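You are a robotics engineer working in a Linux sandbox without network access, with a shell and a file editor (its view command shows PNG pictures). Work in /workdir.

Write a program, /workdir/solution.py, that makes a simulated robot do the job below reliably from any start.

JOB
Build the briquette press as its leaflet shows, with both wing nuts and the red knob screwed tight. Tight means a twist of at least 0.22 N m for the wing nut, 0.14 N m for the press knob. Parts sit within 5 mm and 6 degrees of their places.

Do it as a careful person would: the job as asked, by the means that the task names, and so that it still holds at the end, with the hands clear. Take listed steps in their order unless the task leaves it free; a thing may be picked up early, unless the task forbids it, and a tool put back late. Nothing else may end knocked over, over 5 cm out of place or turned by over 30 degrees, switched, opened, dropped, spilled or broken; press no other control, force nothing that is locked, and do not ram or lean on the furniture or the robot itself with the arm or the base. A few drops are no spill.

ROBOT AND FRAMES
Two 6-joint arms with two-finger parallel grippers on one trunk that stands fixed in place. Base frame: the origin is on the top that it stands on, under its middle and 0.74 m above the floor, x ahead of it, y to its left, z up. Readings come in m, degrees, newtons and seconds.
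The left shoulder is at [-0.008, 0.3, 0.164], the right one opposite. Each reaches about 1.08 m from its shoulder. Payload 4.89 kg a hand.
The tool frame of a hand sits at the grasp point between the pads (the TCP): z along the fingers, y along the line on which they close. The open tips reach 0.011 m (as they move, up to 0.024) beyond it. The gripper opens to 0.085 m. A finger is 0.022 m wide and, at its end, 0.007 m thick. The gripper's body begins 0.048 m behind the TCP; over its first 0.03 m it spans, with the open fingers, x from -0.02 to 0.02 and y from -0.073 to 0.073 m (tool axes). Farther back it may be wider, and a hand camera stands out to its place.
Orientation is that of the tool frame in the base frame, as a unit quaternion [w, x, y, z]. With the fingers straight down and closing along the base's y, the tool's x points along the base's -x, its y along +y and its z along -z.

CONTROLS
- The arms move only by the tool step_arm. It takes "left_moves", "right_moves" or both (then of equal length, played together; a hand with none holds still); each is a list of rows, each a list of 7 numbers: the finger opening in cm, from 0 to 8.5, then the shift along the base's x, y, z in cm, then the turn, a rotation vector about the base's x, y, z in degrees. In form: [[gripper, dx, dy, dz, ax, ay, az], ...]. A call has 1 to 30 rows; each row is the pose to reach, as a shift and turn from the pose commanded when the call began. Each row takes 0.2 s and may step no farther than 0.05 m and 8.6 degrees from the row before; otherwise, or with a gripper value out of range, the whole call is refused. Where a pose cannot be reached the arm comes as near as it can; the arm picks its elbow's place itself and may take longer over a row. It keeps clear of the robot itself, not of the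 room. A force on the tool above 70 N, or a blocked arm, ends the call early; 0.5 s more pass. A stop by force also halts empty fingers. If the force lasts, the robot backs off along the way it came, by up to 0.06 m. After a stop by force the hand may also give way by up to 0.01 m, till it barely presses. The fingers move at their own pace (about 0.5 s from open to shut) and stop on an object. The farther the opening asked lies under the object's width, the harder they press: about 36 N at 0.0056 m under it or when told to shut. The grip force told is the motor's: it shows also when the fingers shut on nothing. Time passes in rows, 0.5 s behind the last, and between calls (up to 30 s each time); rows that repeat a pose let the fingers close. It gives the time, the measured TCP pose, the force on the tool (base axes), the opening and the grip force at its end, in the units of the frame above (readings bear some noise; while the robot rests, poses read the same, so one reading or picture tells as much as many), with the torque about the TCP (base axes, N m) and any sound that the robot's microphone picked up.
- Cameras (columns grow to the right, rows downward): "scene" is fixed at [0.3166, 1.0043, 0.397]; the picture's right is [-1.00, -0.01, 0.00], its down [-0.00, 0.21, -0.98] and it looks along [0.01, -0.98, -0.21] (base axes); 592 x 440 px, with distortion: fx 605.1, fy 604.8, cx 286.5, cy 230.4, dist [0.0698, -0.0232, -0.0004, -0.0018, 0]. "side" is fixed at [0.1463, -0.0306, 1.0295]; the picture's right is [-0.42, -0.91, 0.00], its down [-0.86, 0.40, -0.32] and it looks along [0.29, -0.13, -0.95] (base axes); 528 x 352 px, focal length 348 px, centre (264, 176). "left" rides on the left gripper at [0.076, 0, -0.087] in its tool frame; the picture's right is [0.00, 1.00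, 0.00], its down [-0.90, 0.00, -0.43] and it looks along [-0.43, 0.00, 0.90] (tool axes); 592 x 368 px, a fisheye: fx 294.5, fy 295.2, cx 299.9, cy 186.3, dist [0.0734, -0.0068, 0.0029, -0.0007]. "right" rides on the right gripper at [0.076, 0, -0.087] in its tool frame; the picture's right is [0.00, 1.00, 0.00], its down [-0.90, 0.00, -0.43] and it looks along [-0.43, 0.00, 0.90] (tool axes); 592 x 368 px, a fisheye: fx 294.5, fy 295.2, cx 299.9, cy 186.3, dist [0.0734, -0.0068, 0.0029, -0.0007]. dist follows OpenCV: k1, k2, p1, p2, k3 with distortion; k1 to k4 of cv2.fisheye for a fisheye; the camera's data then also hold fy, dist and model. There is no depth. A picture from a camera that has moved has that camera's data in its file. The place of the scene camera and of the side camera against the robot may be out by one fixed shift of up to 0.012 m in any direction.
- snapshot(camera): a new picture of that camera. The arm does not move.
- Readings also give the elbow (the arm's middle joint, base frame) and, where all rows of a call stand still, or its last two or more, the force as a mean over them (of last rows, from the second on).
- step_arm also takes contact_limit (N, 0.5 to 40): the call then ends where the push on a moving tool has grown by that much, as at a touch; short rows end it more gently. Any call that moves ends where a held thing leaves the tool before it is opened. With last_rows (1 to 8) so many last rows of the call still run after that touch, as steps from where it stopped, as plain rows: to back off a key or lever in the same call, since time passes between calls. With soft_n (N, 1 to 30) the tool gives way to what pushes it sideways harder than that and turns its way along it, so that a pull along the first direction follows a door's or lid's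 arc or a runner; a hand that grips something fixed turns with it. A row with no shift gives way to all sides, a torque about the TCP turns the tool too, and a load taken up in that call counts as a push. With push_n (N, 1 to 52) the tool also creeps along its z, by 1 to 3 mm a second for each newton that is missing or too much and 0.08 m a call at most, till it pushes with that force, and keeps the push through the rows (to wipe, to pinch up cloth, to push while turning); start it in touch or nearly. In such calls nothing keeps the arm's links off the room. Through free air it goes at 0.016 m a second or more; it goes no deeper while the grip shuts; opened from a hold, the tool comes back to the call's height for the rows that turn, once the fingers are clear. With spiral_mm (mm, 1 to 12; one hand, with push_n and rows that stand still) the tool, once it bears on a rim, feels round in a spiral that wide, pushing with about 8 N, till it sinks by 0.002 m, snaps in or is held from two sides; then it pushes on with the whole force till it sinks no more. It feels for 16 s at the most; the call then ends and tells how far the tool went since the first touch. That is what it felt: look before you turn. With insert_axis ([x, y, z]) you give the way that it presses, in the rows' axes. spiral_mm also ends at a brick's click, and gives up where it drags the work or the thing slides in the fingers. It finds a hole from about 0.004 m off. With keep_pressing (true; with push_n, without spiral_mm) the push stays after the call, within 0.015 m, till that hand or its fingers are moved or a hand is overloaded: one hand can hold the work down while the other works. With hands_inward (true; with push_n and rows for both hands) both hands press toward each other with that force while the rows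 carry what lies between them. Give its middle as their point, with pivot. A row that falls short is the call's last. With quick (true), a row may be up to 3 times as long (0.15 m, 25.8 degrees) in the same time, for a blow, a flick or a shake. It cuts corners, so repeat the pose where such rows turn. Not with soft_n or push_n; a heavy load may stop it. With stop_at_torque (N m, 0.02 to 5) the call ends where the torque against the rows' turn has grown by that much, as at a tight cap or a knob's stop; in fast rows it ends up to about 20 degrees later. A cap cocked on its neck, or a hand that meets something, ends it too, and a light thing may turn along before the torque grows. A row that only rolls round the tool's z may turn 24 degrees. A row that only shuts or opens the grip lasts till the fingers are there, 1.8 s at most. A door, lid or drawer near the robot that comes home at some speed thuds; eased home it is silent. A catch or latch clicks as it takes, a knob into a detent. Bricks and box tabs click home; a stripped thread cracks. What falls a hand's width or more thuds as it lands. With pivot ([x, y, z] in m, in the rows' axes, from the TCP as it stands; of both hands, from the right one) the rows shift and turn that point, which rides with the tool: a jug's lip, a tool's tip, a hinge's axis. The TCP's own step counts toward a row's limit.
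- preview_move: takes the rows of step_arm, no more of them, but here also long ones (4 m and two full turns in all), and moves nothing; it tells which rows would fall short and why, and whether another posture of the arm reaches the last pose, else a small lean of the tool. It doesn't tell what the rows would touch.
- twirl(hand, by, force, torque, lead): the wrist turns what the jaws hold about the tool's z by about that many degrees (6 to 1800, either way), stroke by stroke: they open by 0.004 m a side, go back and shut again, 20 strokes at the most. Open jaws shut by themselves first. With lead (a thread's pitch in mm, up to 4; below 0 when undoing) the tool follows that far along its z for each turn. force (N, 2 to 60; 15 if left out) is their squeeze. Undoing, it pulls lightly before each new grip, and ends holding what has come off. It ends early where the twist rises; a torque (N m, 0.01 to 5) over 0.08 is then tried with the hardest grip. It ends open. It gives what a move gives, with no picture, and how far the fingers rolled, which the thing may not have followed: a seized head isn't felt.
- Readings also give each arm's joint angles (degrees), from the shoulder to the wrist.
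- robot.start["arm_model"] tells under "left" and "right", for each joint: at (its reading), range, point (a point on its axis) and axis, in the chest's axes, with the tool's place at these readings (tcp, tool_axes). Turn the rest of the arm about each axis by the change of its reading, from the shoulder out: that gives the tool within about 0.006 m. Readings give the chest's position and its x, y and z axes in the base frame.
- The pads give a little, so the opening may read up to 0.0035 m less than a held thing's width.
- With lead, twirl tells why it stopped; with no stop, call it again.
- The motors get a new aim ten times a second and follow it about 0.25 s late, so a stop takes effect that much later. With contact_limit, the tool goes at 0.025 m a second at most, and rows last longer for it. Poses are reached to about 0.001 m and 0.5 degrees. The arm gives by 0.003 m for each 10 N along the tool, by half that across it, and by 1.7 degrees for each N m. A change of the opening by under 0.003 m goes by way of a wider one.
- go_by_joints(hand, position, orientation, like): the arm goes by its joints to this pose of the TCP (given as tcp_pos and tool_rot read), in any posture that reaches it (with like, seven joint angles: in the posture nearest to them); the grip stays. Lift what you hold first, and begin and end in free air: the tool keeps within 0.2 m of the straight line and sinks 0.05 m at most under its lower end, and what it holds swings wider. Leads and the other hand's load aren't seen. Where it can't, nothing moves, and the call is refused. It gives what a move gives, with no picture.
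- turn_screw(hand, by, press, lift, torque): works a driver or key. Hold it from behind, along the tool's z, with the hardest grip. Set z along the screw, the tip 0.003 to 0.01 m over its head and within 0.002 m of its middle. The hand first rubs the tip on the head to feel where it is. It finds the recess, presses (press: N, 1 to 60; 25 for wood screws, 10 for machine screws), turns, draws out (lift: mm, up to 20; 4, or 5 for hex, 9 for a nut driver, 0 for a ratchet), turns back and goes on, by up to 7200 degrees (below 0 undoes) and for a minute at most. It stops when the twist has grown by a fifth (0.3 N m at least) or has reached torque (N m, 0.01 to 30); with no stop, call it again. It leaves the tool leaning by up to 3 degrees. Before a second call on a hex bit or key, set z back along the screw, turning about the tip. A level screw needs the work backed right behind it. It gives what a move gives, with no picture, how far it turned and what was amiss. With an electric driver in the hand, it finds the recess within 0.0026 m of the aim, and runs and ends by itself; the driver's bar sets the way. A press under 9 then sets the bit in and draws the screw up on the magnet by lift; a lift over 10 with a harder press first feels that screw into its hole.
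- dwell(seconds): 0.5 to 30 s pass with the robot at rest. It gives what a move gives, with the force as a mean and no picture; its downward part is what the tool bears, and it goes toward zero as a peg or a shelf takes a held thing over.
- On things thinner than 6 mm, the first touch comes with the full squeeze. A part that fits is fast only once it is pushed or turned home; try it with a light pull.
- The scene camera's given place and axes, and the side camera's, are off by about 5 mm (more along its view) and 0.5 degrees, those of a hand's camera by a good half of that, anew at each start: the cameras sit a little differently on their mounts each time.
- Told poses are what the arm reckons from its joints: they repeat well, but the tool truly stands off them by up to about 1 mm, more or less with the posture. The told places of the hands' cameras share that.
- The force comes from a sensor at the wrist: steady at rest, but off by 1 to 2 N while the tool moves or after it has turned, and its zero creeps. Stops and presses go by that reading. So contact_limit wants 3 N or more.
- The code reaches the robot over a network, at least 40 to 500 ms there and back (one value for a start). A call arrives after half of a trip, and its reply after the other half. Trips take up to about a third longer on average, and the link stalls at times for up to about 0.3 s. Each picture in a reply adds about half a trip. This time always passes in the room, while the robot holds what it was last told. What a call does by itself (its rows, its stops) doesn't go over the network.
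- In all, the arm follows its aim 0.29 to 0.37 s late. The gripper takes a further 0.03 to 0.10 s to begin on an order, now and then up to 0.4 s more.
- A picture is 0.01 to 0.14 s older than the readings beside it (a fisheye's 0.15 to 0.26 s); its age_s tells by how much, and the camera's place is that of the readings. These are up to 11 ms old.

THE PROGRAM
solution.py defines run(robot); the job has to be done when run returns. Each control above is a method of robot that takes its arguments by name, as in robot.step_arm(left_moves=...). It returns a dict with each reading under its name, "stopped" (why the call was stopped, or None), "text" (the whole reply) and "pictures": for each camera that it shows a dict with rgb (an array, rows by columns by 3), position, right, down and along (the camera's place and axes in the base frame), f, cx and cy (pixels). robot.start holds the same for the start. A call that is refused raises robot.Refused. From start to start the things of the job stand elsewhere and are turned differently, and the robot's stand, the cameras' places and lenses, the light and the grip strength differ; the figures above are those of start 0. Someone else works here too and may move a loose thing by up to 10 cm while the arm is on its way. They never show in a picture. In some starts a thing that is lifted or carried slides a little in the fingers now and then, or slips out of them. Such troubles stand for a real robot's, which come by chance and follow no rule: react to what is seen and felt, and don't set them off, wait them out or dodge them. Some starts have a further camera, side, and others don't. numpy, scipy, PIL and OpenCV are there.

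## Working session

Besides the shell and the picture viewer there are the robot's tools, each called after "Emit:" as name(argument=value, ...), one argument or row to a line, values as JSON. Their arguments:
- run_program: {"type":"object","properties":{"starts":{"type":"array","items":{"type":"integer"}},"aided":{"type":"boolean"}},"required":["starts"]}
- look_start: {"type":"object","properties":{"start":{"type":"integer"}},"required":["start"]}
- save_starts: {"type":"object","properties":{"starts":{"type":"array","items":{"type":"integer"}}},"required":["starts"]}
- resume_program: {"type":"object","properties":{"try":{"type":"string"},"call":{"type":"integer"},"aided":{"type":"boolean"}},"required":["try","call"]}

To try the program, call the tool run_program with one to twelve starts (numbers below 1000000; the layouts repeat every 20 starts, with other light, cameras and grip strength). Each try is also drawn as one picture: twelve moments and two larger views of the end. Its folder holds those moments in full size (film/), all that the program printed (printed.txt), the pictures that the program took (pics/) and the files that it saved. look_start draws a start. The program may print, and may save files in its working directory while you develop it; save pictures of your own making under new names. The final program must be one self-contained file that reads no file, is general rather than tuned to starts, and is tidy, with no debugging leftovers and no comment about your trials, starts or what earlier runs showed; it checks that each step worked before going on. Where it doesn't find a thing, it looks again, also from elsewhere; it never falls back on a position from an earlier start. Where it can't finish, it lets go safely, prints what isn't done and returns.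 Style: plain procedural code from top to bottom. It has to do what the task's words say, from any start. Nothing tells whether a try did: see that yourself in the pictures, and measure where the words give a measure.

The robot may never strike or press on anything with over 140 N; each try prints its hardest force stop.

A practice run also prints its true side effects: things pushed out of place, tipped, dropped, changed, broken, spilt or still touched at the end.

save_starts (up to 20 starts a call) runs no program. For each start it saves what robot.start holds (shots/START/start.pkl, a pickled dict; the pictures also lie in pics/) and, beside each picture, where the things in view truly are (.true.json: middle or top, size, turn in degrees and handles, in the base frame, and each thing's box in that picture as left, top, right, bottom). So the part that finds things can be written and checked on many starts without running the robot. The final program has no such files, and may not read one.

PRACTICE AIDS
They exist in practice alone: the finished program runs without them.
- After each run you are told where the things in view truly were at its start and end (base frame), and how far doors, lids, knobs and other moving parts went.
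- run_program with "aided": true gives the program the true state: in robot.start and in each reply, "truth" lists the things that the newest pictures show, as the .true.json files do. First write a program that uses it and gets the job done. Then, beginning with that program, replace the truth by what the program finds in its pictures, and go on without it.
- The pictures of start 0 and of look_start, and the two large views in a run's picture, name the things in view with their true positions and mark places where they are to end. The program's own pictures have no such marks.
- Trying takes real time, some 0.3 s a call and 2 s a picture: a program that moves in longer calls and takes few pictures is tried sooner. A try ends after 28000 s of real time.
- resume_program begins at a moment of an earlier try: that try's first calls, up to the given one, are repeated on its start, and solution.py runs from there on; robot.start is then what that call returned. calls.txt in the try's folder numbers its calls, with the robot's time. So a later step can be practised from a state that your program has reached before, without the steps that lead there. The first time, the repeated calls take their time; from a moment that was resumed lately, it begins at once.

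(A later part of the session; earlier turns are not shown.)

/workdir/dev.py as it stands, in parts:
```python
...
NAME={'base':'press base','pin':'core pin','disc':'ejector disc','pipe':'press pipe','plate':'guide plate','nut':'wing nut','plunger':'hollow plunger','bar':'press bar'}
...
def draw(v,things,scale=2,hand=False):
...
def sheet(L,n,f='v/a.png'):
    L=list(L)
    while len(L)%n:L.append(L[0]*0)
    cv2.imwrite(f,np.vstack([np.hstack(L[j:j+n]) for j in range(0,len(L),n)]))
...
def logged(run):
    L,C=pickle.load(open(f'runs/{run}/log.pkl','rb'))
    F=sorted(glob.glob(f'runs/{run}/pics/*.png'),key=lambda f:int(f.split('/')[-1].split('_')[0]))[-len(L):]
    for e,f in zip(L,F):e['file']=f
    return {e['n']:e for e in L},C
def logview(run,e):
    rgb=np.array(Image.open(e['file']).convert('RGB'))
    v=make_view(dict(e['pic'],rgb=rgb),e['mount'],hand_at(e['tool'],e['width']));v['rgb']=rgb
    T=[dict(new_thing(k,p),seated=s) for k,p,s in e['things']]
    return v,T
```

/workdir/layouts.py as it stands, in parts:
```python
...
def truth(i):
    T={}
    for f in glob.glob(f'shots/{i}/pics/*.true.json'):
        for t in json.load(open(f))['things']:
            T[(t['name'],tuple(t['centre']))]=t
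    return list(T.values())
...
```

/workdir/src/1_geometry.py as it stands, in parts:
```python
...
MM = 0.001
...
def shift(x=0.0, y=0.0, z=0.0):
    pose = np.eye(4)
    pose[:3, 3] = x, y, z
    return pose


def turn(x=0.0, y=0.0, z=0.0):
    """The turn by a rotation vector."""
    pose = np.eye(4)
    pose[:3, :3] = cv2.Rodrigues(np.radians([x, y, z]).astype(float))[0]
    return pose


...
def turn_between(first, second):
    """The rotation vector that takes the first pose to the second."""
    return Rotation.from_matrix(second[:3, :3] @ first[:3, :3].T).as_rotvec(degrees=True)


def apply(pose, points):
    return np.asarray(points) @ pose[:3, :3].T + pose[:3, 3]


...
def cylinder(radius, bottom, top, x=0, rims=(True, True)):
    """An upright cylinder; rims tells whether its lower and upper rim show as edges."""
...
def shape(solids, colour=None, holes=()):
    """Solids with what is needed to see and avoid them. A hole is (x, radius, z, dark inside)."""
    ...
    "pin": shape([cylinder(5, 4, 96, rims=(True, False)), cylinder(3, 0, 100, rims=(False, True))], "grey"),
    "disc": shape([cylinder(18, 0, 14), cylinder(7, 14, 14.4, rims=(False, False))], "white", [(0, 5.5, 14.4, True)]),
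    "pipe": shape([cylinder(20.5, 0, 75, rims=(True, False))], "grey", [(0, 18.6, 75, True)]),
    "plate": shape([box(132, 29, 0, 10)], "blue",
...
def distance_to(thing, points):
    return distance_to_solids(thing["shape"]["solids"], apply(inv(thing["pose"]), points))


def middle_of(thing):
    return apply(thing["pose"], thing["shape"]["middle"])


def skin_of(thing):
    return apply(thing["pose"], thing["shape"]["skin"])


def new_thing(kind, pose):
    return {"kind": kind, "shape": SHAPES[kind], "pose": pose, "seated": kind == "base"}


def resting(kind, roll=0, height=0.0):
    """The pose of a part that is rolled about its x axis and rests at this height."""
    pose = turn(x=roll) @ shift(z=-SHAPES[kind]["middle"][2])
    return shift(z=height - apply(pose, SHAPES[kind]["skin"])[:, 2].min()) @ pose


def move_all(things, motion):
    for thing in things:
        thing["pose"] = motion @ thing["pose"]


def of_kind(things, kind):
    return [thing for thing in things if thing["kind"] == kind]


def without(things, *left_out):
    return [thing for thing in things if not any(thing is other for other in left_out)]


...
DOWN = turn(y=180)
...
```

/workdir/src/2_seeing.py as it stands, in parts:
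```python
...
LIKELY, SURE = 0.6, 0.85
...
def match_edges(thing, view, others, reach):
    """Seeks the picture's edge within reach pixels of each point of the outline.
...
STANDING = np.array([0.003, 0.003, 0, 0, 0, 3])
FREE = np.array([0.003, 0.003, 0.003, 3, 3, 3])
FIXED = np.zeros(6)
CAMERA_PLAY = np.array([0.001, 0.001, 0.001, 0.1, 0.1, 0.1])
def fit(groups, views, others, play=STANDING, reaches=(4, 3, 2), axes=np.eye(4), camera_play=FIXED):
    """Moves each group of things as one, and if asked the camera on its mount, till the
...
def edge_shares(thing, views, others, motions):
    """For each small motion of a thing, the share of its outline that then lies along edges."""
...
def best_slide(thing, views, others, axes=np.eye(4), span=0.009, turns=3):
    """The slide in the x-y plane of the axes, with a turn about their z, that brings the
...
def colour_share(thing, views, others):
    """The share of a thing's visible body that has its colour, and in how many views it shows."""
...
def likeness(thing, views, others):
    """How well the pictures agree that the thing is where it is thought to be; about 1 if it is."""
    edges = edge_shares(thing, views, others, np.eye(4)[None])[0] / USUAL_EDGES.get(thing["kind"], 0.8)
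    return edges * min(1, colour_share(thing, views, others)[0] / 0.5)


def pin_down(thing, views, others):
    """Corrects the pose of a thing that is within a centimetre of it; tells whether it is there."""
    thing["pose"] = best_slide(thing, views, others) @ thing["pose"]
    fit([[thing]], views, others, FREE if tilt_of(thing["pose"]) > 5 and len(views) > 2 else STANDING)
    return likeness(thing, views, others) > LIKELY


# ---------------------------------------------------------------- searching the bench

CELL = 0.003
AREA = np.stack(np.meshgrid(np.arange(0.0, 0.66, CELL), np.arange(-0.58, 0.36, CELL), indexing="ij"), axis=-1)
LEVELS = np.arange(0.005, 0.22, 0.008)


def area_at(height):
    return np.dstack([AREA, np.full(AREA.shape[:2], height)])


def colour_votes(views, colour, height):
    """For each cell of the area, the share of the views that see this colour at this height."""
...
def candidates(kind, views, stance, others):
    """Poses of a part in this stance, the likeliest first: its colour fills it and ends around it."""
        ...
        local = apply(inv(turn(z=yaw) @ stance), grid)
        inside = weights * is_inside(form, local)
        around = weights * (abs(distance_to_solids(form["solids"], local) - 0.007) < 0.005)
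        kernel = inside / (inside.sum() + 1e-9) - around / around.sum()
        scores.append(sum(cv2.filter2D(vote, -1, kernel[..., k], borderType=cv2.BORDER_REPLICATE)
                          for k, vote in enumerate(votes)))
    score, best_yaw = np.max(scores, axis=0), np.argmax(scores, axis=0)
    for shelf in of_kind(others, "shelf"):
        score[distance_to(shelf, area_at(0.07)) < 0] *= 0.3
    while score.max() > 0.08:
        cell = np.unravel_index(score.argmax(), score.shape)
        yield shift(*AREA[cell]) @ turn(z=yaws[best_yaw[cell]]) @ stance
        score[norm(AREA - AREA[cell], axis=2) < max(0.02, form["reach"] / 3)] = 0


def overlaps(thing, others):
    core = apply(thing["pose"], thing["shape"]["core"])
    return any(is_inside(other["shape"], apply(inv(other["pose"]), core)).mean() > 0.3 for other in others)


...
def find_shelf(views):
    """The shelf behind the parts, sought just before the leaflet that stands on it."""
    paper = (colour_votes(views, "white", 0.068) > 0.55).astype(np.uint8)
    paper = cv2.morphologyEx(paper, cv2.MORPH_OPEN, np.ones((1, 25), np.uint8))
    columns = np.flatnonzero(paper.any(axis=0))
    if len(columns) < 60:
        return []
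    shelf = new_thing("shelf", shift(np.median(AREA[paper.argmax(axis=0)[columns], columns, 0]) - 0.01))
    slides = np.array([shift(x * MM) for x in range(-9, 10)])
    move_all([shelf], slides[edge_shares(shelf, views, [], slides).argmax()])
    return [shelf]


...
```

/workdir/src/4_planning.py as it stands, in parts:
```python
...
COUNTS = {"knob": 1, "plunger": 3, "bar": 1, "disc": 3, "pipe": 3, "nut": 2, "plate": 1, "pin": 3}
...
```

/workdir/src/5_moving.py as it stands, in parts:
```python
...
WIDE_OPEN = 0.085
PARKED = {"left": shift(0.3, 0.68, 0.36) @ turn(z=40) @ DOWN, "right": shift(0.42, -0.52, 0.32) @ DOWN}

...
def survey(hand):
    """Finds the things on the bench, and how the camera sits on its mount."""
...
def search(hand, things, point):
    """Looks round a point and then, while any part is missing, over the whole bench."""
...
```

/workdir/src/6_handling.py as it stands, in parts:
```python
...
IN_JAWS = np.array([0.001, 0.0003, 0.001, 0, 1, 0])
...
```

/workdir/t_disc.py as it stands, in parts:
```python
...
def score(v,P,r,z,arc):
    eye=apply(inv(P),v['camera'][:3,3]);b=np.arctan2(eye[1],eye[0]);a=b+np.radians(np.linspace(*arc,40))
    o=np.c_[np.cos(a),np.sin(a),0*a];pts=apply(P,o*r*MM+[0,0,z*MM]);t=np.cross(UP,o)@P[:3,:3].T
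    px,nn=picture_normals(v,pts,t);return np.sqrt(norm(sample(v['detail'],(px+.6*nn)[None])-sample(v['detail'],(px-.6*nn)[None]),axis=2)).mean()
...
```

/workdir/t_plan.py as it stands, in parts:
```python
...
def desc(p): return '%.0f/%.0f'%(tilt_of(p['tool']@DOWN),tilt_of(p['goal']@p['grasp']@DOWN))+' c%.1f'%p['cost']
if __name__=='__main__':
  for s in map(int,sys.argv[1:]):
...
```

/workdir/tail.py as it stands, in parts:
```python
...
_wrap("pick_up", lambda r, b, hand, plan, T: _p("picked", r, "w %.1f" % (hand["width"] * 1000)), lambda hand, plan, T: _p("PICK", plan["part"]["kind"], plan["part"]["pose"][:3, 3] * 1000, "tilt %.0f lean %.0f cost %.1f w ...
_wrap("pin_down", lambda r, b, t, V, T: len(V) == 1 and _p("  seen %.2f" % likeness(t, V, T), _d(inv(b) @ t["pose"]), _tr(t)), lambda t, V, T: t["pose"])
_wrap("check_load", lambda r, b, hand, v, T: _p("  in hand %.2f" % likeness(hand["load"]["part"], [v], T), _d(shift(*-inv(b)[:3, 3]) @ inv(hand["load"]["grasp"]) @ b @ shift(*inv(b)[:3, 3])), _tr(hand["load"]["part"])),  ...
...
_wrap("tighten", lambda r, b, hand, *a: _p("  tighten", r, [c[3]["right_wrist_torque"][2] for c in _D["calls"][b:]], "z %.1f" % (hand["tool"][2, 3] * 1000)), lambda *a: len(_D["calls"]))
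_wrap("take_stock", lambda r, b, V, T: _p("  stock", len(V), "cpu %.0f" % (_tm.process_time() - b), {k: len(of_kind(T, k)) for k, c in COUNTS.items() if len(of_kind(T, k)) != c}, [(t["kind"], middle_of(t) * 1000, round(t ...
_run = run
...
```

View /workdir/v/a.png

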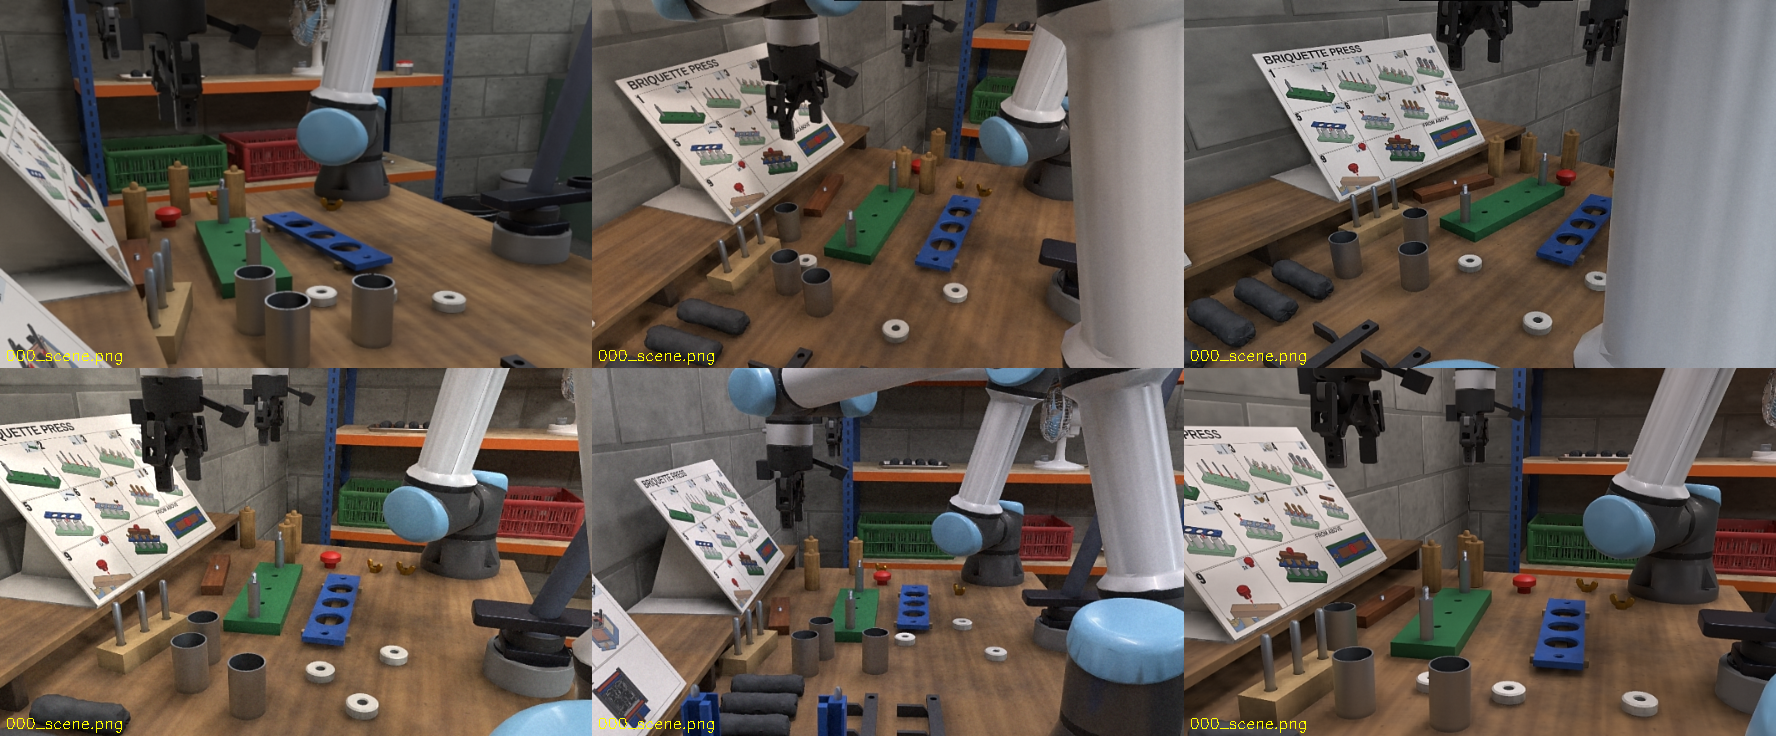

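```bash
cd /workdir && python - <<'EOF'
import re
def sub(f,a,b):
    s=open(f).read();assert s.count(a)==1,(f,a,s.count(a));open(f,'w').write(s.replace(a,b))
sub('src/1_geometry.py','''    "disc": shape([cylinder(18, 0, 14), cylinder(7, 14, 14.4, rims=(False, False))], "white", [(0, 5.5, 14.4, True)]),
''','''    "disc": shape([cylinder(17.9, 1.6, 13.7), cylinder(16, 0, 14.4, rims=(False, False)),
                   cylinder(16.1, 16, 16.2, rims=(False, True))], "white", [(0, 5.6, 14.4, True)]),
''')
EOF
cat > ed.py <<'EOF'
import glob
def sub(n,a,b):
    f=glob.glob(f'/workdir/src/{n}_*.py')[0] if isinstance(n,int) else n
    s=open(f).read();assert s.count(a)==1,(f,a,s.count(a));open(f,'w').write(s.replace(a,b))
def redef(n,name,new):
    import re
    f=glob.glob(f'/workdir/src/{n}_*.py')[0];s=open(f).read()
    m=re.search(r'^def %s\(.*?(?=\n\n\n|\n\Z)'%name,s,re.S|re.M);assert m,name
    open(f,'w').write(s[:m.start()]+new.strip('\n')+s[m.end():] if new.strip() else s[:m.start()-3]+s[m.end():])
EOF
cat > t_load.py <<'EOF'
from dev import *
def truth_of(e,t):
    c=[x for x in e['truth'] if x['name']==NAME.get(t['kind'])]
    return min(c,key=lambda x:norm(np.array(x['centre'])-middle_of(t))) if c else None
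if __name__=='__main__':
  for run in sys.argv[1:]:
    L,C=logged(run)
    for n,e in L.items():
        if e['load'] and e['grasp'] is not None and e['things'][-1][0]!='plate':
            v,T=logview(run,e);part=T.pop();P0=e['tool']@inv(e['grasp']);part['pose']=P0;m0=middle_of(part)
            tr=truth_of(e,part);R=e['tool'][:3,:3]
            o='%s %d %s true %s tilt %s |'%(run[4:],n,part['kind'],((np.array(tr['centre'])-m0-[.0007,.001,0])@R*1000).round(1),tr['tilt'])
            for turns in (None,0,5):
                g={**part,'pose':P0 if turns is None else best_slide(part,[v],T,e['tool']@turn(x=90),.012,turns)@P0}
                fit([[g]],[v],T,IN_JAWS*[1,1,1,1,1 if turns else .3,1],axes=e['tool'])
                o+=' %s %.1f %.2f |'%(((middle_of(g)-m0)@R*1000).round(1),(turn_between(P0,g['pose'])@R)[1],edge_shares(g,[v],T,np.eye(4)[None])[0])
            print(o)
EOF
python t_load.py 012_start16 012_start6 012_start14
```

```text
start16 50 pin true [ 0.2 -0.7  0.5] tilt 0 | [ 0.4 -0.7 -0.2] 0.1 0.75 | [ 2.4 -0.6 -2.6] -0.1 0.76 | [-1.  -0.5  8.8] 8.9 0.71 |
start16 64 pin true [-0.4 -0.2 -0.2] tilt 0 | [-0.2 -0.4 -0.5] 0.2 0.76 | [ 10.3   0.3 -11.1] 0.1 0.72 | [ 7.5  0.2 -7.1] 2.3 0.72 |
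start16 78 pin true [-0.2 -1.  -0.1] tilt 0 | [-0.2 -0.3 -0.3] 0.2 0.66 | [ 0.2 -0.3 -1.1] 0.1 0.67 | [ 2.7 -0.  -4.3] -1.5 0.72 |
start16 106 disc true [-0.  -0.4 -0.3] tilt 0 | [-0.4  0.5 -0.4] -0.1 0.74 | [-0.2  0.5 -0.8] -0.1 0.75 | [-2.   0.4  1.5] -2.9 0.73 |
start16 119 disc true [ 0.3 -0.6 -0.4] tilt 0 | [ 0.  -0.2 -0.4] -0.1 0.72 | [-0.5 -0.2  0.5] -0.2 0.73 | [-1.  -0.3  0.8] -2.2 0.74 |
start16 148 disc true [ 0.9 -0.3  0.2] tilt 0 | [0.1 0.3 0. ] -0.1 0.74 | [-0.9  0.2  1.5] -0.2 0.72 | [-2.   0.2  2.6] -3.1 0.75 |
start16 153 disc true [ 1.2 -0.7 -1.7] tilt 0 | [ 0.6 -0.  -1. ] -0.1 0.75 | [ 0.  -0.   0.1] -0.1 0.75 | [-1.7 -0.   1.8] -3.4 0.77 |
start16 183 pipe true [ 0.   0.5 -0. ] tilt 0 | [-0.2  0.3 -0.5] -0.2 0.84 | [-0.4  0.3 -0.1] -0.1 0.84 | [-0.4  0.3 -0.1] -0.1 0.84 |
start16 196 pipe true [-0.2  0.1  4. ] tilt 0 | [0.4 0.5 0.5] 0.2 0.66 | [-0.5  0.6  4.2] 0.1 0.83 | [-0.8  0.5  4.7] 0.3 0.83 |
start16 209 pipe true [ 0.5 -0.   0.3] tilt 0 | [ 0.4 -0.  -0.3] -0.1 0.88 | [ 0.3 -0.  -0.1] -0.1 0.90 | [ 0.3 -0.  -0.1] -0.1 0.89 |
start6 30 pin true [ 1.5 -1.3 -0.7] tilt 1 | [ 0.9  0.3 -0.1] 0.2 0.61 | [10.7 -0.1 -6.2] 0.0 0.74 | [ 9.3  0.  -7.4] 2.1 0.80 |
start6 44 pin true [ 0.9 -1.7  0.3] tilt 0 | [-0.1  0.5 -0.4] 0.2 0.63 | [ 3.9  0.4 -5.1] -0.1 0.64 | [5.8 0.2 0.6] 2.0 0.71 |
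start6 58 pin true [ 1.3 -0.2 -0.2] tilt 0 | [ 0.1  0.4 -0.1] 0.0 0.59 | [ 0.5  0.3 -1.7] 0.1 0.59 | [-0.2  0.2 -6.2] 3.8 0.58 |
start6 71 disc true [ 1.4  0.4 -0.4] tilt 0 | [ 0.1  0.6 -1.2] 0.0 0.60 | [-2.8  0.6  2.5] -0.2 0.68 | [-3.1  0.5  2.7] -1.3 0.68 |
start6 76 disc true [ 8.  -0.3 -7. ] tilt 2 | [ 1.1 -0.1 -1.7] -0.1 0.53 | [ 4.1  0.6 -4.5] -0.1 0.72 | [ 5.4  0.8 -7.3] -1.6 0.78 |
start6 93 disc true [ 2.  -1.1 -0.3] tilt 0 | [-0.1  0.4 -0.6] -0.0 0.78 | [-0.4  0.4 -0.2] -0.1 0.76 | [-0.9  0.4  0.2] -1.8 0.77 |
start14 30 pin true [ 1.  -1.1  0.1] tilt 0 | [-0.3 -0.1 -0.3] 0.2 0.65 | [ 5.7 -0.2 -7.6] -0.1 0.64 | [-0.4  0.   6.1] 7.7 0.70 |
start14 44 pin true [ 1.4 -1.3 -0.3] tilt 0 | [ 0.2 -0.5  0.2] 0.1 0.67 | [11.1  0.2 -6.8] -0.3 0.69 | [ 3.5 -0.2  1.6] 5.6 0.66 |
start14 58 pin true [ 1.9 -0.5 -0.8] tilt 0 | [ 0.3  0.1 -0.2] 0.2 0.56 | [ 11.7  -0.1 -12.1] 0.0 0.67 | [ 8.   0.  -2.6] -8.1 0.66 |
start14 71 disc true [ 0.9 -1.5 -0.1] tilt 0 | [-0.3 -0.8 -0.5] -0.0 0.72 | [ 0.8 -0.6 -2.2] 0.1 0.69 | [-1.1 -0.6  0.2] -0.1 0.73 |
start14 84 disc true [ 0.8 -1.  -0.3] tilt 0 | [-0.6 -0.8 -0.6] -0.0 0.75 | [-0.3 -0.8 -1.1] 0.0 0.75 | [-1.2 -0.9 -0.1] -0.4 0.76 |
start14 97 disc true [ 1.5 -1.3 -0.2] tilt 0 | [-0.6 -0.7 -0.6] -0.0 0.66 | [-0.4 -0.7 -1. ] 0.0 0.66 | [ 0.8 -0.6 -2.4] 2.5 0.64 |
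start14 110 pipe true [ 1.2 -1.6 -0.2] tilt 0 | [-0.4 -1.  -0.1] -0.1 0.81 | [ 0.2 -0.8 -1. ] -0.2 0.73 | [-0.3 -1.  -0.3] -0.2 0.80 |
start14 123 pipe true [ 1.2 -0.5  0.3] tilt 0 | [-0.5 -0.4  0.1] -0.1 0.83 | [-0.7 -0.4  0.4] -0.0 0.83 | [-0.7 -0.4  0.4] -0.1 0.83 |
start14 136 pipe true [ 1.5 -0.6  0.3] tilt 0 | [-0.1 -0.9  0.1] -0.0 0.81 | [ 1.1 -0.6 -2. ] -0.3 0.74 | [ 1.5 -0.5 -2.2] -1.4 0.70 |
```

```bash
cd /workdir && cat > t_sv.py <<'EOF'
from dev import *
import dev
def rep(T,tr):
    for t in T:
        c=[x for x in tr if x['name']==NAME.get(t['kind'])]
        d=min([norm(np.array(x['centre'])-middle_of(t)) for x in c],default=0)
        if d>.004: print('  off',t['kind'],middle_of(t)*1000,'%.0f'%(d*1000))
for run in sys.argv[1:]:
    L,C=logged(run);E=list(L.values());it=iter(E);used=[]
    def look_from(hand,outl,things):
        V=[logview(run,dict(next(it),mount=np.eye(4)))[0] for _ in outl];used.extend(V);return V
    dev.look_from=look_from
    fs=dev.find_standing
    def f2(V,T):
        fs(V,T);print(run,len(V),'missing',{k:c-len(of_kind(T,k)) for k,c in {**COUNTS,'base':1,'shelf':1}.items() if len(of_kind(T,k))!=c})
    dev.find_standing=f2
    t0=time.process_time();h={};T=dev.survey(h);dev.find_standing=fs
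    print('  cpu %.0f'%(time.process_time()-t0),' '.join('%s %.2f'%(t['kind'][:3],likeness(t,used,T)) for t in T if t['shape'].get('colour')))
    rep(T,truth(int(run.split('start')[1])%20))
EOF
python t_sv.py 012_start16 012_start6
```

```text
012_start16 10 missing {'pipe': 1}
012_start16 20 missing {}
  cpu 34 bas 1.12 pla 1.23 kno 1.19 plu 1.14 plu 1.19 plu 1.16 bar 1.13 dis 1.21 dis 1.21 dis 1.21 pip 1.05 pip 1.13 pip 1.01 nut 1.04 nut 1.04 rac 0.99 pin 1.06 pin 0.94 pin 1.06
  off nut [ 119.51 -297.42   12.5 ] 98
012_start6 10 missing {}
  cpu 12 bas 1.13 pla 1.22 kno 1.19 plu 1.04 plu 1.18 plu 1.03 bar 1.10 dis 1.22 dis 1.19 dis 1.20 pip 1.07 pip 1.09 pip 0.96 nut 1.01 nut 1.05 rac 0.99 pin 1.14 pin 1.05 pin 1.02
  off nut [ 264.44 -405.71   12.5 ] 150
```

```bash
cd /workdir && cat > /tmp/a.py <<'EOF'
from dev import *
run='012_start16';L,C=logged(run);E=list(L.values())
V=[logview(run,dict(e,mount=E[25]['mount']))[0] for e in E[:10]];T=logview(run,E[20])[1]
for t in of_kind(T,'pipe'): print(middle_of(t),likeness(t,V,T),colour_share(t,V,T))
O=without(T,*of_kind(T,'pipe'),*of_kind(T,'pin'),*of_kind(T,'rack'))
for p in islice(candidates('pipe',V,resting('pipe'),O),40):
    t=new_thing('pipe',p);print((p[:2,3]*1000).round(),overlaps(t,O),end=' ')
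sheet([draw(V[i],of_kind(T,'pipe'),1) for i in (5,6,7,8)],2)
EOF
PYTHONPATH=. python /tmp/a.py
```

```text
Traceback (most recent call last):
  File "/tmp/a.py", line 1, in <module>
    from dev import *
  File "/workdir/dev.py", line 2, in <module>
    for f in sorted(glob.glob('/workdir/src/[1-8]_*.py')): exec(compile(open(f).read(),f,'exec'))
                                                           ~~~~^^^^^^^^^^^^^^^^^^^^^^^^^^^^^^^^^^
  File "/workdir/src/1_geometry.py", line 10, in <module>
    import cv2
ModuleNotFoundError: No module named 'cv2'
```

View /workdir/v/a.png

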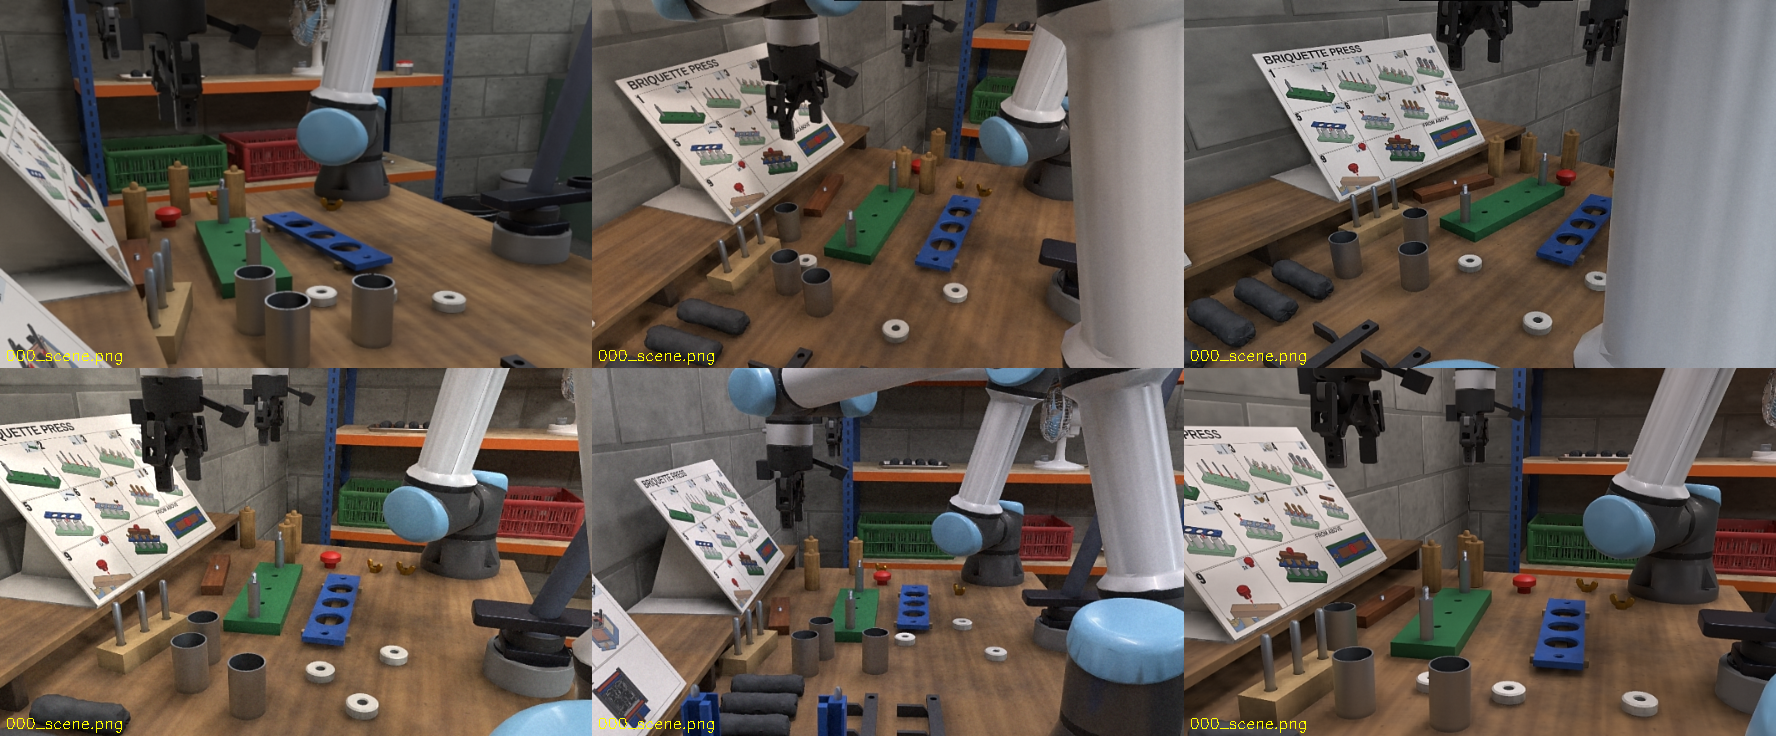

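```bash
cd /workdir && cp /tmp/a.py a.py && python a.py
```

```text
[ 0.5  -0.    0.04] 1.0449962910538013 (np.float32(0.7374264), 8.036429872495447)
[0.35 0.12 0.04] 1.1385699542222822 (np.float32(0.5910621), 5.947176684881603)
[0.41 0.17 0.04] 1.0106473205113173 (np.float32(0.5166727), 5.076502732240437)
[498.  -1.] False [348. 122.] False [285.  74.] False [429. 209.] False [480. 215.] False [201.  44.] False [ 414. -499.] False [420. 191.] False [243. 248.] False [345. 143.] False [ 339. -502.] False [330. 236.] False [144.  65.] False [432. 269.] False [321. 317.] False [ 537. -505.] False [243. 317.] False [324. 257.] False [516.   8.] False [ 162. -499.] False [477.   2.] False [243. 269.] False [243. 296.] False [459. 215.] False [39. 26.] False [243. 227.] False [483. 269.] False [ 36. 359.] False [243. 338.] False [  78. -361.] False [ 18. -31.] False [ 519. -496.] False [ 123. -376.] False [324. 296.] False [327. 215.] False [498. 224.] False [  96. -370.] False [432. 314.] False [ 60. -10.] False [432. 356.] False 
```

```bash
cd /workdir && python - <<'EOF'
from ed import *
redef(2,'best_slide','''
def slides(thing, span, turns, axes=np.eye(4)):
    """Motions of a thing in the x-y plane of the axes, with so many steps of turn about their z."""
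    pivot = shift(*middle_of(thing) - axes[:3, 3]) @ axes
    angles = np.arange(-turns, turns + 1) * np.degrees(0.0018 / thing["shape"]["reach"])
    if thing["shape"]["round"] and abs(thing["pose"][:3, 2] @ axes[:3, 2]) > 0.99:
        angles, span = [0], 2 * span
    steps = np.arange(-span, span + 1e-6, 0.0015)
    shifts = np.array([shift(x, y) for x, y in product(steps, steps)])
    return pivot @ np.vstack([shifts @ turn(z=angle) for angle in angles]) @ inv(pivot)


def best_slide(thing, views, others):
    """The small motion on the bench that brings the thing's outline onto the most edges."""
    motions = slides(thing, 0.009, 3)
    travelled = norm((motions @ thing["pose"])[:, :3, 3] - thing["pose"][:3, 3], axis=1)
    return motions[(edge_shares(thing, views, others, motions) - 10 * travelled / len(views)).argmax()]
''')
sub(2,'''        score[distance_to(shelf, area_at(0.07)) < 0] *= 0.3
''','''        score[distance_to(shelf, area_at(0.07)) < 0] *= 0.3
    for clutter in of_kind(others, "clutter"):
        score[cKDTree(skin_of(clutter)[:, :2]).query(AREA, distance_upper_bound=0.01)[0] < 0.01] *= 0.3
''')
sub(2,'''    slides = np.array([shift(x * MM) for x in range(-9, 10)])
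    move_all([shelf], slides[edge_shares(shelf, views, [], slides).argmax()])
''','''    shifts = np.array([shift(x * MM) for x in range(-9, 10)])
    move_all([shelf], shifts[edge_shares(shelf, views, [], shifts).argmax()])
''')
redef(2,'pin_down','''
def pin_down(thing, views, others):
    """Corrects the pose of a thing that is within a centimetre of it; tells whether it is there."""
    thing["pose"] = best_slide(thing, views, others) @ thing["pose"]
    fit([[thing]], views, others)
    return likeness(thing, views, others) > LIKELY


def find_lean(thing, views, others):
    """Lets a thing lean where the views show clearly that it does not lie flat."""
    leaning = dict(thing)
    fit([[leaning]], views, without(others, thing), FREE, reaches=(8, 6, 4, 3, 2))
    misfits = []
    for guess in (thing, leaning):
        offsets = np.concatenate([match_edges(guess, view, without(others, thing), 3)[1] for view in views])
        misfits.append(np.minimum(abs(offsets), 1.5).sum() / (len(offsets) + 1))
    if misfits[1] < 0.8 * misfits[0] and norm(turn_between(thing["pose"], leaning["pose"])[:2]) > 2:
        thing["pose"] = leaning["pose"]
''')
sub(2,'''FREE = np.array([0.003, 0.003, 0.003, 3, 3, 3])
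''','''SWAYING = np.array([0.001, 0.001, 0, 1, 1, 0])
FREE = np.array([0.003, 0.003, 0.003, 3, 3, 3])
''')
sub(1,'''def skin_of(thing):''','''def top_of(thing):
    return apply(thing["pose"], 2 * thing["shape"]["middle"])


def skin_of(thing):''')
sub(5,'"left": shift(0.3, 0.68, 0.36) @ turn(z=40) @ DOWN','"left": shift(0.46, 0.73, 0.46) @ DOWN')
EOF
grep -n "seated" src/*.py | cut -c1-140; tail -40 runs/011_start0/printed.txt | cut -c1-200
```

```text
src/1_geometry.py:220:    return {"kind": kind, "shape": SHAPES[kind], "pose": pose, "seated": kind == "base"}
src/2_seeing.py:363:    return {"kind": "clutter", "shape": form, "pose": np.eye(4), "seated": False}
src/5_moving.py:118:    return [thing for thing in things if thing["seated"]]
src/5_moving.py:122:    return [thing for thing in of_kind(things, kind) if not thing["seated"]]
src/5_moving.py:186:        if thing["shape"].get("colour") and not thing["seated"] and colour_share(thing, views, things)[1] > 0.8:
src/7_job.py:6:# it is seated and where it first meets the assembly, in mm.
src/7_job.py:36:    part["seated"] = True
down 0.1884 t 434.0 p [0.4051, -0.1312, 0.2016] F [-0.2, -0.6, -2.1] M [0.05, 0.03, -0.04] w 0.0076 35.6 {}
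   TRUTH [('hollow plunger', [0.405, -0.067, 0.096], 2.0, 0), ('hollow plunger', [0.405, -0.195, 0.096], -26.0, 0), ('hollow plunger', [0.406, -0.13, 0.096], 16.0, 0), ('press bar', [0.172, -0.11, 0.0
grip t 444.6 p [0.353, -0.4292, 0.0351] F [-0.3, -0.3, 0.0] M [0.04, -0.06, 0.0] w 0.0421 35.8 {}
above t 451.9 p [0.4048, -0.1304, 0.2103] F [-0.3, 0.1, -0.3] M [-0.02, -0.06, 0.0] w 0.0421 35.5 {}
down 0.2027 t 453.4 p [0.4045, -0.1316, 0.1993] F [-0.3, -0.3, -0.5] M [0.05, -0.05, 0.0] w 0.0421 35.6 {}
stroke t 462.8 p [0.4047, -0.1316, 0.199] F [6.2, 5.3, 3.2] M [-1.07, 0.71, -0.04] w 0.04 0.2 {}
157.8
   TRUTH []
stroke t 470.3 p [0.4048, -0.1317, 0.1979] F [5.9, 5.8, 4.2] M [-1.11, 0.68, -0.09] w 0.04 0.0 {}
157.8
   TRUTH []
stroke t 477.9 p [0.4046, -0.1317, 0.1976] F [6.3, 5.4, 3.1] M [-1.04, 0.71, -0.06] w 0.04 0.1 {}
157.7
   TRUTH []
stroke t 485.7 p [0.4051, -0.1315, 0.1964] F [5.8, 5.6, 3.7] M [-1.11, 0.65, -0.06] w 0.0405 0.0 {}
157.6
   TRUTH []
stroke t 493.2 p [0.4051, -0.1316, 0.1955] F [5.2, 6.3, 2.4] M [-1.19, 0.58, -0.07] w 0.0405 0.1 {}
158.0
   TRUTH []
stroke t 500.7 p [0.4049, -0.1315, 0.1947] F [6.7, 5.2, 3.5] M [-1.05, 0.79, -0.08] w 0.0405 0.0 {}
157.9
   TRUTH []
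stroke t 508.3 p [0.405, -0.1315, 0.1936] F [6.1, 5.4, 3.3] M [-1.05, 0.71, -0.03] w 0.0405 0.1 {}
157.7
   TRUTH []
stroke t 515.9 p [0.4048, -0.1315, 0.1925] F [5.5, 5.7, 2.8] M [-1.1, 0.62, -0.07] w 0.0405 0.1 {}
157.8
   TRUTH []
stroke t 523.4 p [0.4051, -0.1313, 0.1922] F [6.2, 4.8, 3.5] M [-0.98, 0.72, -0.05] w 0.0405 0.1 {}
157.9
   TRUTH []
stroke t 530.9 p [0.4045, -0.1313, 0.1909] F [6.2, 5.3, 3.5] M [-1.04, 0.7, -0.02] w 0.0405 0.1 {}
157.7
   TRUTH []
open t 532.0 p [0.4045, -0.1313, 0.1909] F [6.2, 5.6, 3.6] M [-1.09, 0.71, -0.02] w 0.0524 0.1 {}
   TRUTH [('press bar', [0.172, -0.11, 0.018], -103.0, 90)]
twirl t 534.5 p [0.4045, -0.1313, 0.1909] F [6.0, 5.5, 3.5] M [-1.1, 0.67, -0.03] w 0.0 26.8 {'fingers rolled': 0.0, 'strokes': 0}
   TRUTH [('press bar', [0.172, -0.11, 0.018], -103.0, 90)]
the jaws are shut, and hold nothing [22.6, -4.2, 0.0, 117.5, 113.3, 89.9, 157.6]
```

```bash
cd /workdir && tail -54 runs/011_start0/printed.txt | head -17 | cut -c1-420; tail -50 runs/011_start0/solution.py | head -42
```

```text
grip t 376.4 p [0.4929, -0.3889, 0.0961] F [-0.1, 0.4, 0.6] M [-0.09, -0.03, 0.01] w 0.0343 35.5 {}
above t 385.2 p [0.4054, -0.1314, 0.2081] F [-2.1, -1.7, -1.7] M [0.36, -0.25, 0.03] w 0.034 35.1 {}
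STOP stopped in row 16 (right hand): the force on the tool changed by as much as was 
down 0.1357 t 389.4 p [0.4063, -0.1301, 0.1361] F [-0.7, 0.4, 0.6] M [-0.05, -0.11, 0.0] w 0.034 35.5 {}
   TRUTH [('hollow plunger', [0.405, -0.067, 0.096], 2.0, 0), ('hollow plunger', [0.42, -0.437, 0.056], -113.0, 0), ('hollow plunger', [0.406, -0.13, 0.096], 16.0, 0)]
grip t 401.4 p [0.42, -0.4377, 0.0954] F [-0.6, -0.2, -0.2] M [0.05, -0.07, -0.02] w 0.0343 35.5 {}
above t 410.3 p [0.4066, -0.1951, 0.2071] F [-2.7, -2.4, -1.9] M [0.45, -0.31, 0.01] w 0.0343 35.2 {}
STOP stopped in row 15 (right hand): the force on the tool changed by as much as was 
down 0.1357 t 414.6 p [0.4071, -0.1951, 0.1355] F [0.1, 0.0, 0.4] M [-0.02, 0.0, 0.01] w 0.0343 35.7 {}
   TRUTH [('hollow plunger', [0.405, -0.067, 0.096], 2.0, 0), ('hollow plunger', [0.407, -0.195, 0.096], -22.0, 0), ('hollow plunger', [0.406, -0.13, 0.096], 16.0, 0)]
grip t 426.4 p [0.5234, -0.0697, 0.0491] F [-0.5, -0.4, 2.8] M [-0.01, 0.02, 0.02] w 0.0076 35.2 {}
   TRUTH [('press bar', [0.52, -0.069, 0.164], -92.0, 16)]
above t 432.6 p [0.4052, -0.1313, 0.2053] F [-0.3, -0.4, 1.9] M [0.06, 0.0, 0.0] w 0.0076 36.1 {}
STOP stopped in row 3 (right hand): the force on the tool changed by as much as was a
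down 0.1884 t 434.0 p [0.4051, -0.1312, 0.2016] F [-0.2, -0.6, -2.1] M [0.05, 0.03, -0.04] w 0.0076 35.6 {}
   TRUTH [('hollow plunger', [0.405, -0.067, 0.096], 2.0, 0), ('hollow plunger', [0.405, -0.195, 0.096], -26.0, 0), ('hollow plunger', [0.406, -0.13, 0.096], 16.0, 0), ('press bar', [0.172, -0.11, 0.018], -103.0, 90)]
grip t 444.6 p [0.353, -0.4292, 0.0351] F [-0.3, -0.3, 0.0] M [0.04, -0.06, 0.0] w 0.0421 35.8 {}
    SHOTS.append((tag,c,r))
    return r
def save():
    pickle.dump(SHOTS,open('shots.pkl','wb'))
def tip(w): return .011+np.sqrt(.057**2-(.0373+(w-.085)/2)**2)-.0431
def rep(h,tag):
    r=S['r'];print(tag,'t',r['clock'],'p',r[h+'_tcp_pos'],'F',r[h+'_force'],'M',r[h+'_wrist_torque'],'w',r[h+'_width'],r[h+'_grip_force'],{k:v for k,v in r.items() if not k.startswith(('left_','right_','chest','stop','text','pict','truth','clock')) and 'joints allow' not in k})
def pick(h,xy,ztip,w,yaw,op=1.2,H=.2):
    R=rz(yaw)@DOWN
    move(h,[*xy,H],DOWN,g=w*100+op);move(h,[*xy,H],R)
    move(h,[*xy,ztip+tip(w)+.03],R);move(h,[*xy,ztip+tip(w)],R,step=.005,contact_limit=6)
    move(h,[*xy,ztip+tip(w)],R,g=0,hold=1);rep(h,'grip')
    move(h,[*xy,H],R,step=.02)
def put(h,xy,z,w,yaw,pre,op=.8,H=.2,lim=8):
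    R=rz(yaw)@DOWN
    move(h,[*xy,H],DOWN);move(h,[*xy,H],R);move(h,[*xy,z+pre],R,hold=2);rep(h,'above');snap(h,'above')
    move(h,[*xy,z-.003],R,step=.005,contact_limit=lim);rep(h,'down %.4f'%z)
    if op:
        move(h,g=w*100+op);move(h,[*xy,H],R,step=.02)
B=np.array([.40495,-.131]);u=np.array([np.cos(np.radians(-90.2)),np.sin(np.radians(-90.2))])
def tr(*names):
    print('   TRUTH',[(t['name'],t['centre'],t['yaw'],t['tilt']) for t in S['r']['truth'] if t['name'].split()[-1] in names])
def rows(h,R,**kw):
    S['r']=S['robot'].step_arm(**{h+'_moves':[[float(x) for x in r] for r in R]},**kw);S['g'][h]=R[-1][0]
    if S['r']['stopped']: print('STOP',S['r']['stopped'][:120])
    return S['r']
def prev(h,p,yaw):
    p0,R0=pose(h);R=rz(yaw)@DOWN;rv=Rot.from_matrix(R@R0.T).as_rotvec(degrees=True)
    r=S['robot'].preview_move(**{h+'_moves':[[3,*map(float,(np.array([p[0],p[1],z])-p0)*100),*map(float,rv)] for z in(.2,p[2])]})
    print(h,p,yaw,{k:v for k,v in r.items() if k not in('truth','pictures','text')})
def run(robot):
    init(robot);h='right'
    p,R=pose(h);move(h,[*p[:2],.2])
    for p in ([.2,-.367,.028],[.26,-.335,.028],[.28,-.346,.028],[.137,-.02,.028]): prev(h,p,0)
    prev('left',[.137,-.02,.028],0)
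    for k,xy,e in zip((-1,0,1),[(.4923,-.2596),(.4925,-.3897),(.4199,-.4377)],(0,.001,.002)):
        pick(h,xy,.072,.034,0,H=.24);put(h,B+u*k*.064+[e,0],.112+tip(.034),.034,90,.072,H=.24)
        tr('plunger')
    pick(h,(.5236,-.0696),.0235,.008,-10.1,H=.2);tr('bar');snap(h)
    put(h,B,.1635+tip(.008),.008,-.2,.016,H=.21);tr('bar','plunger')
    pick(h,(.3537,-.4296),.012,.042,0,H=.23);snap(h);put(h,B,.180+tip(.042),.042,0,.008,H=.23,op=0,lim=4)
    r=rows(h,[[0,0,0,0,0,0,-22.5*k] for k in range(1,7)])
```

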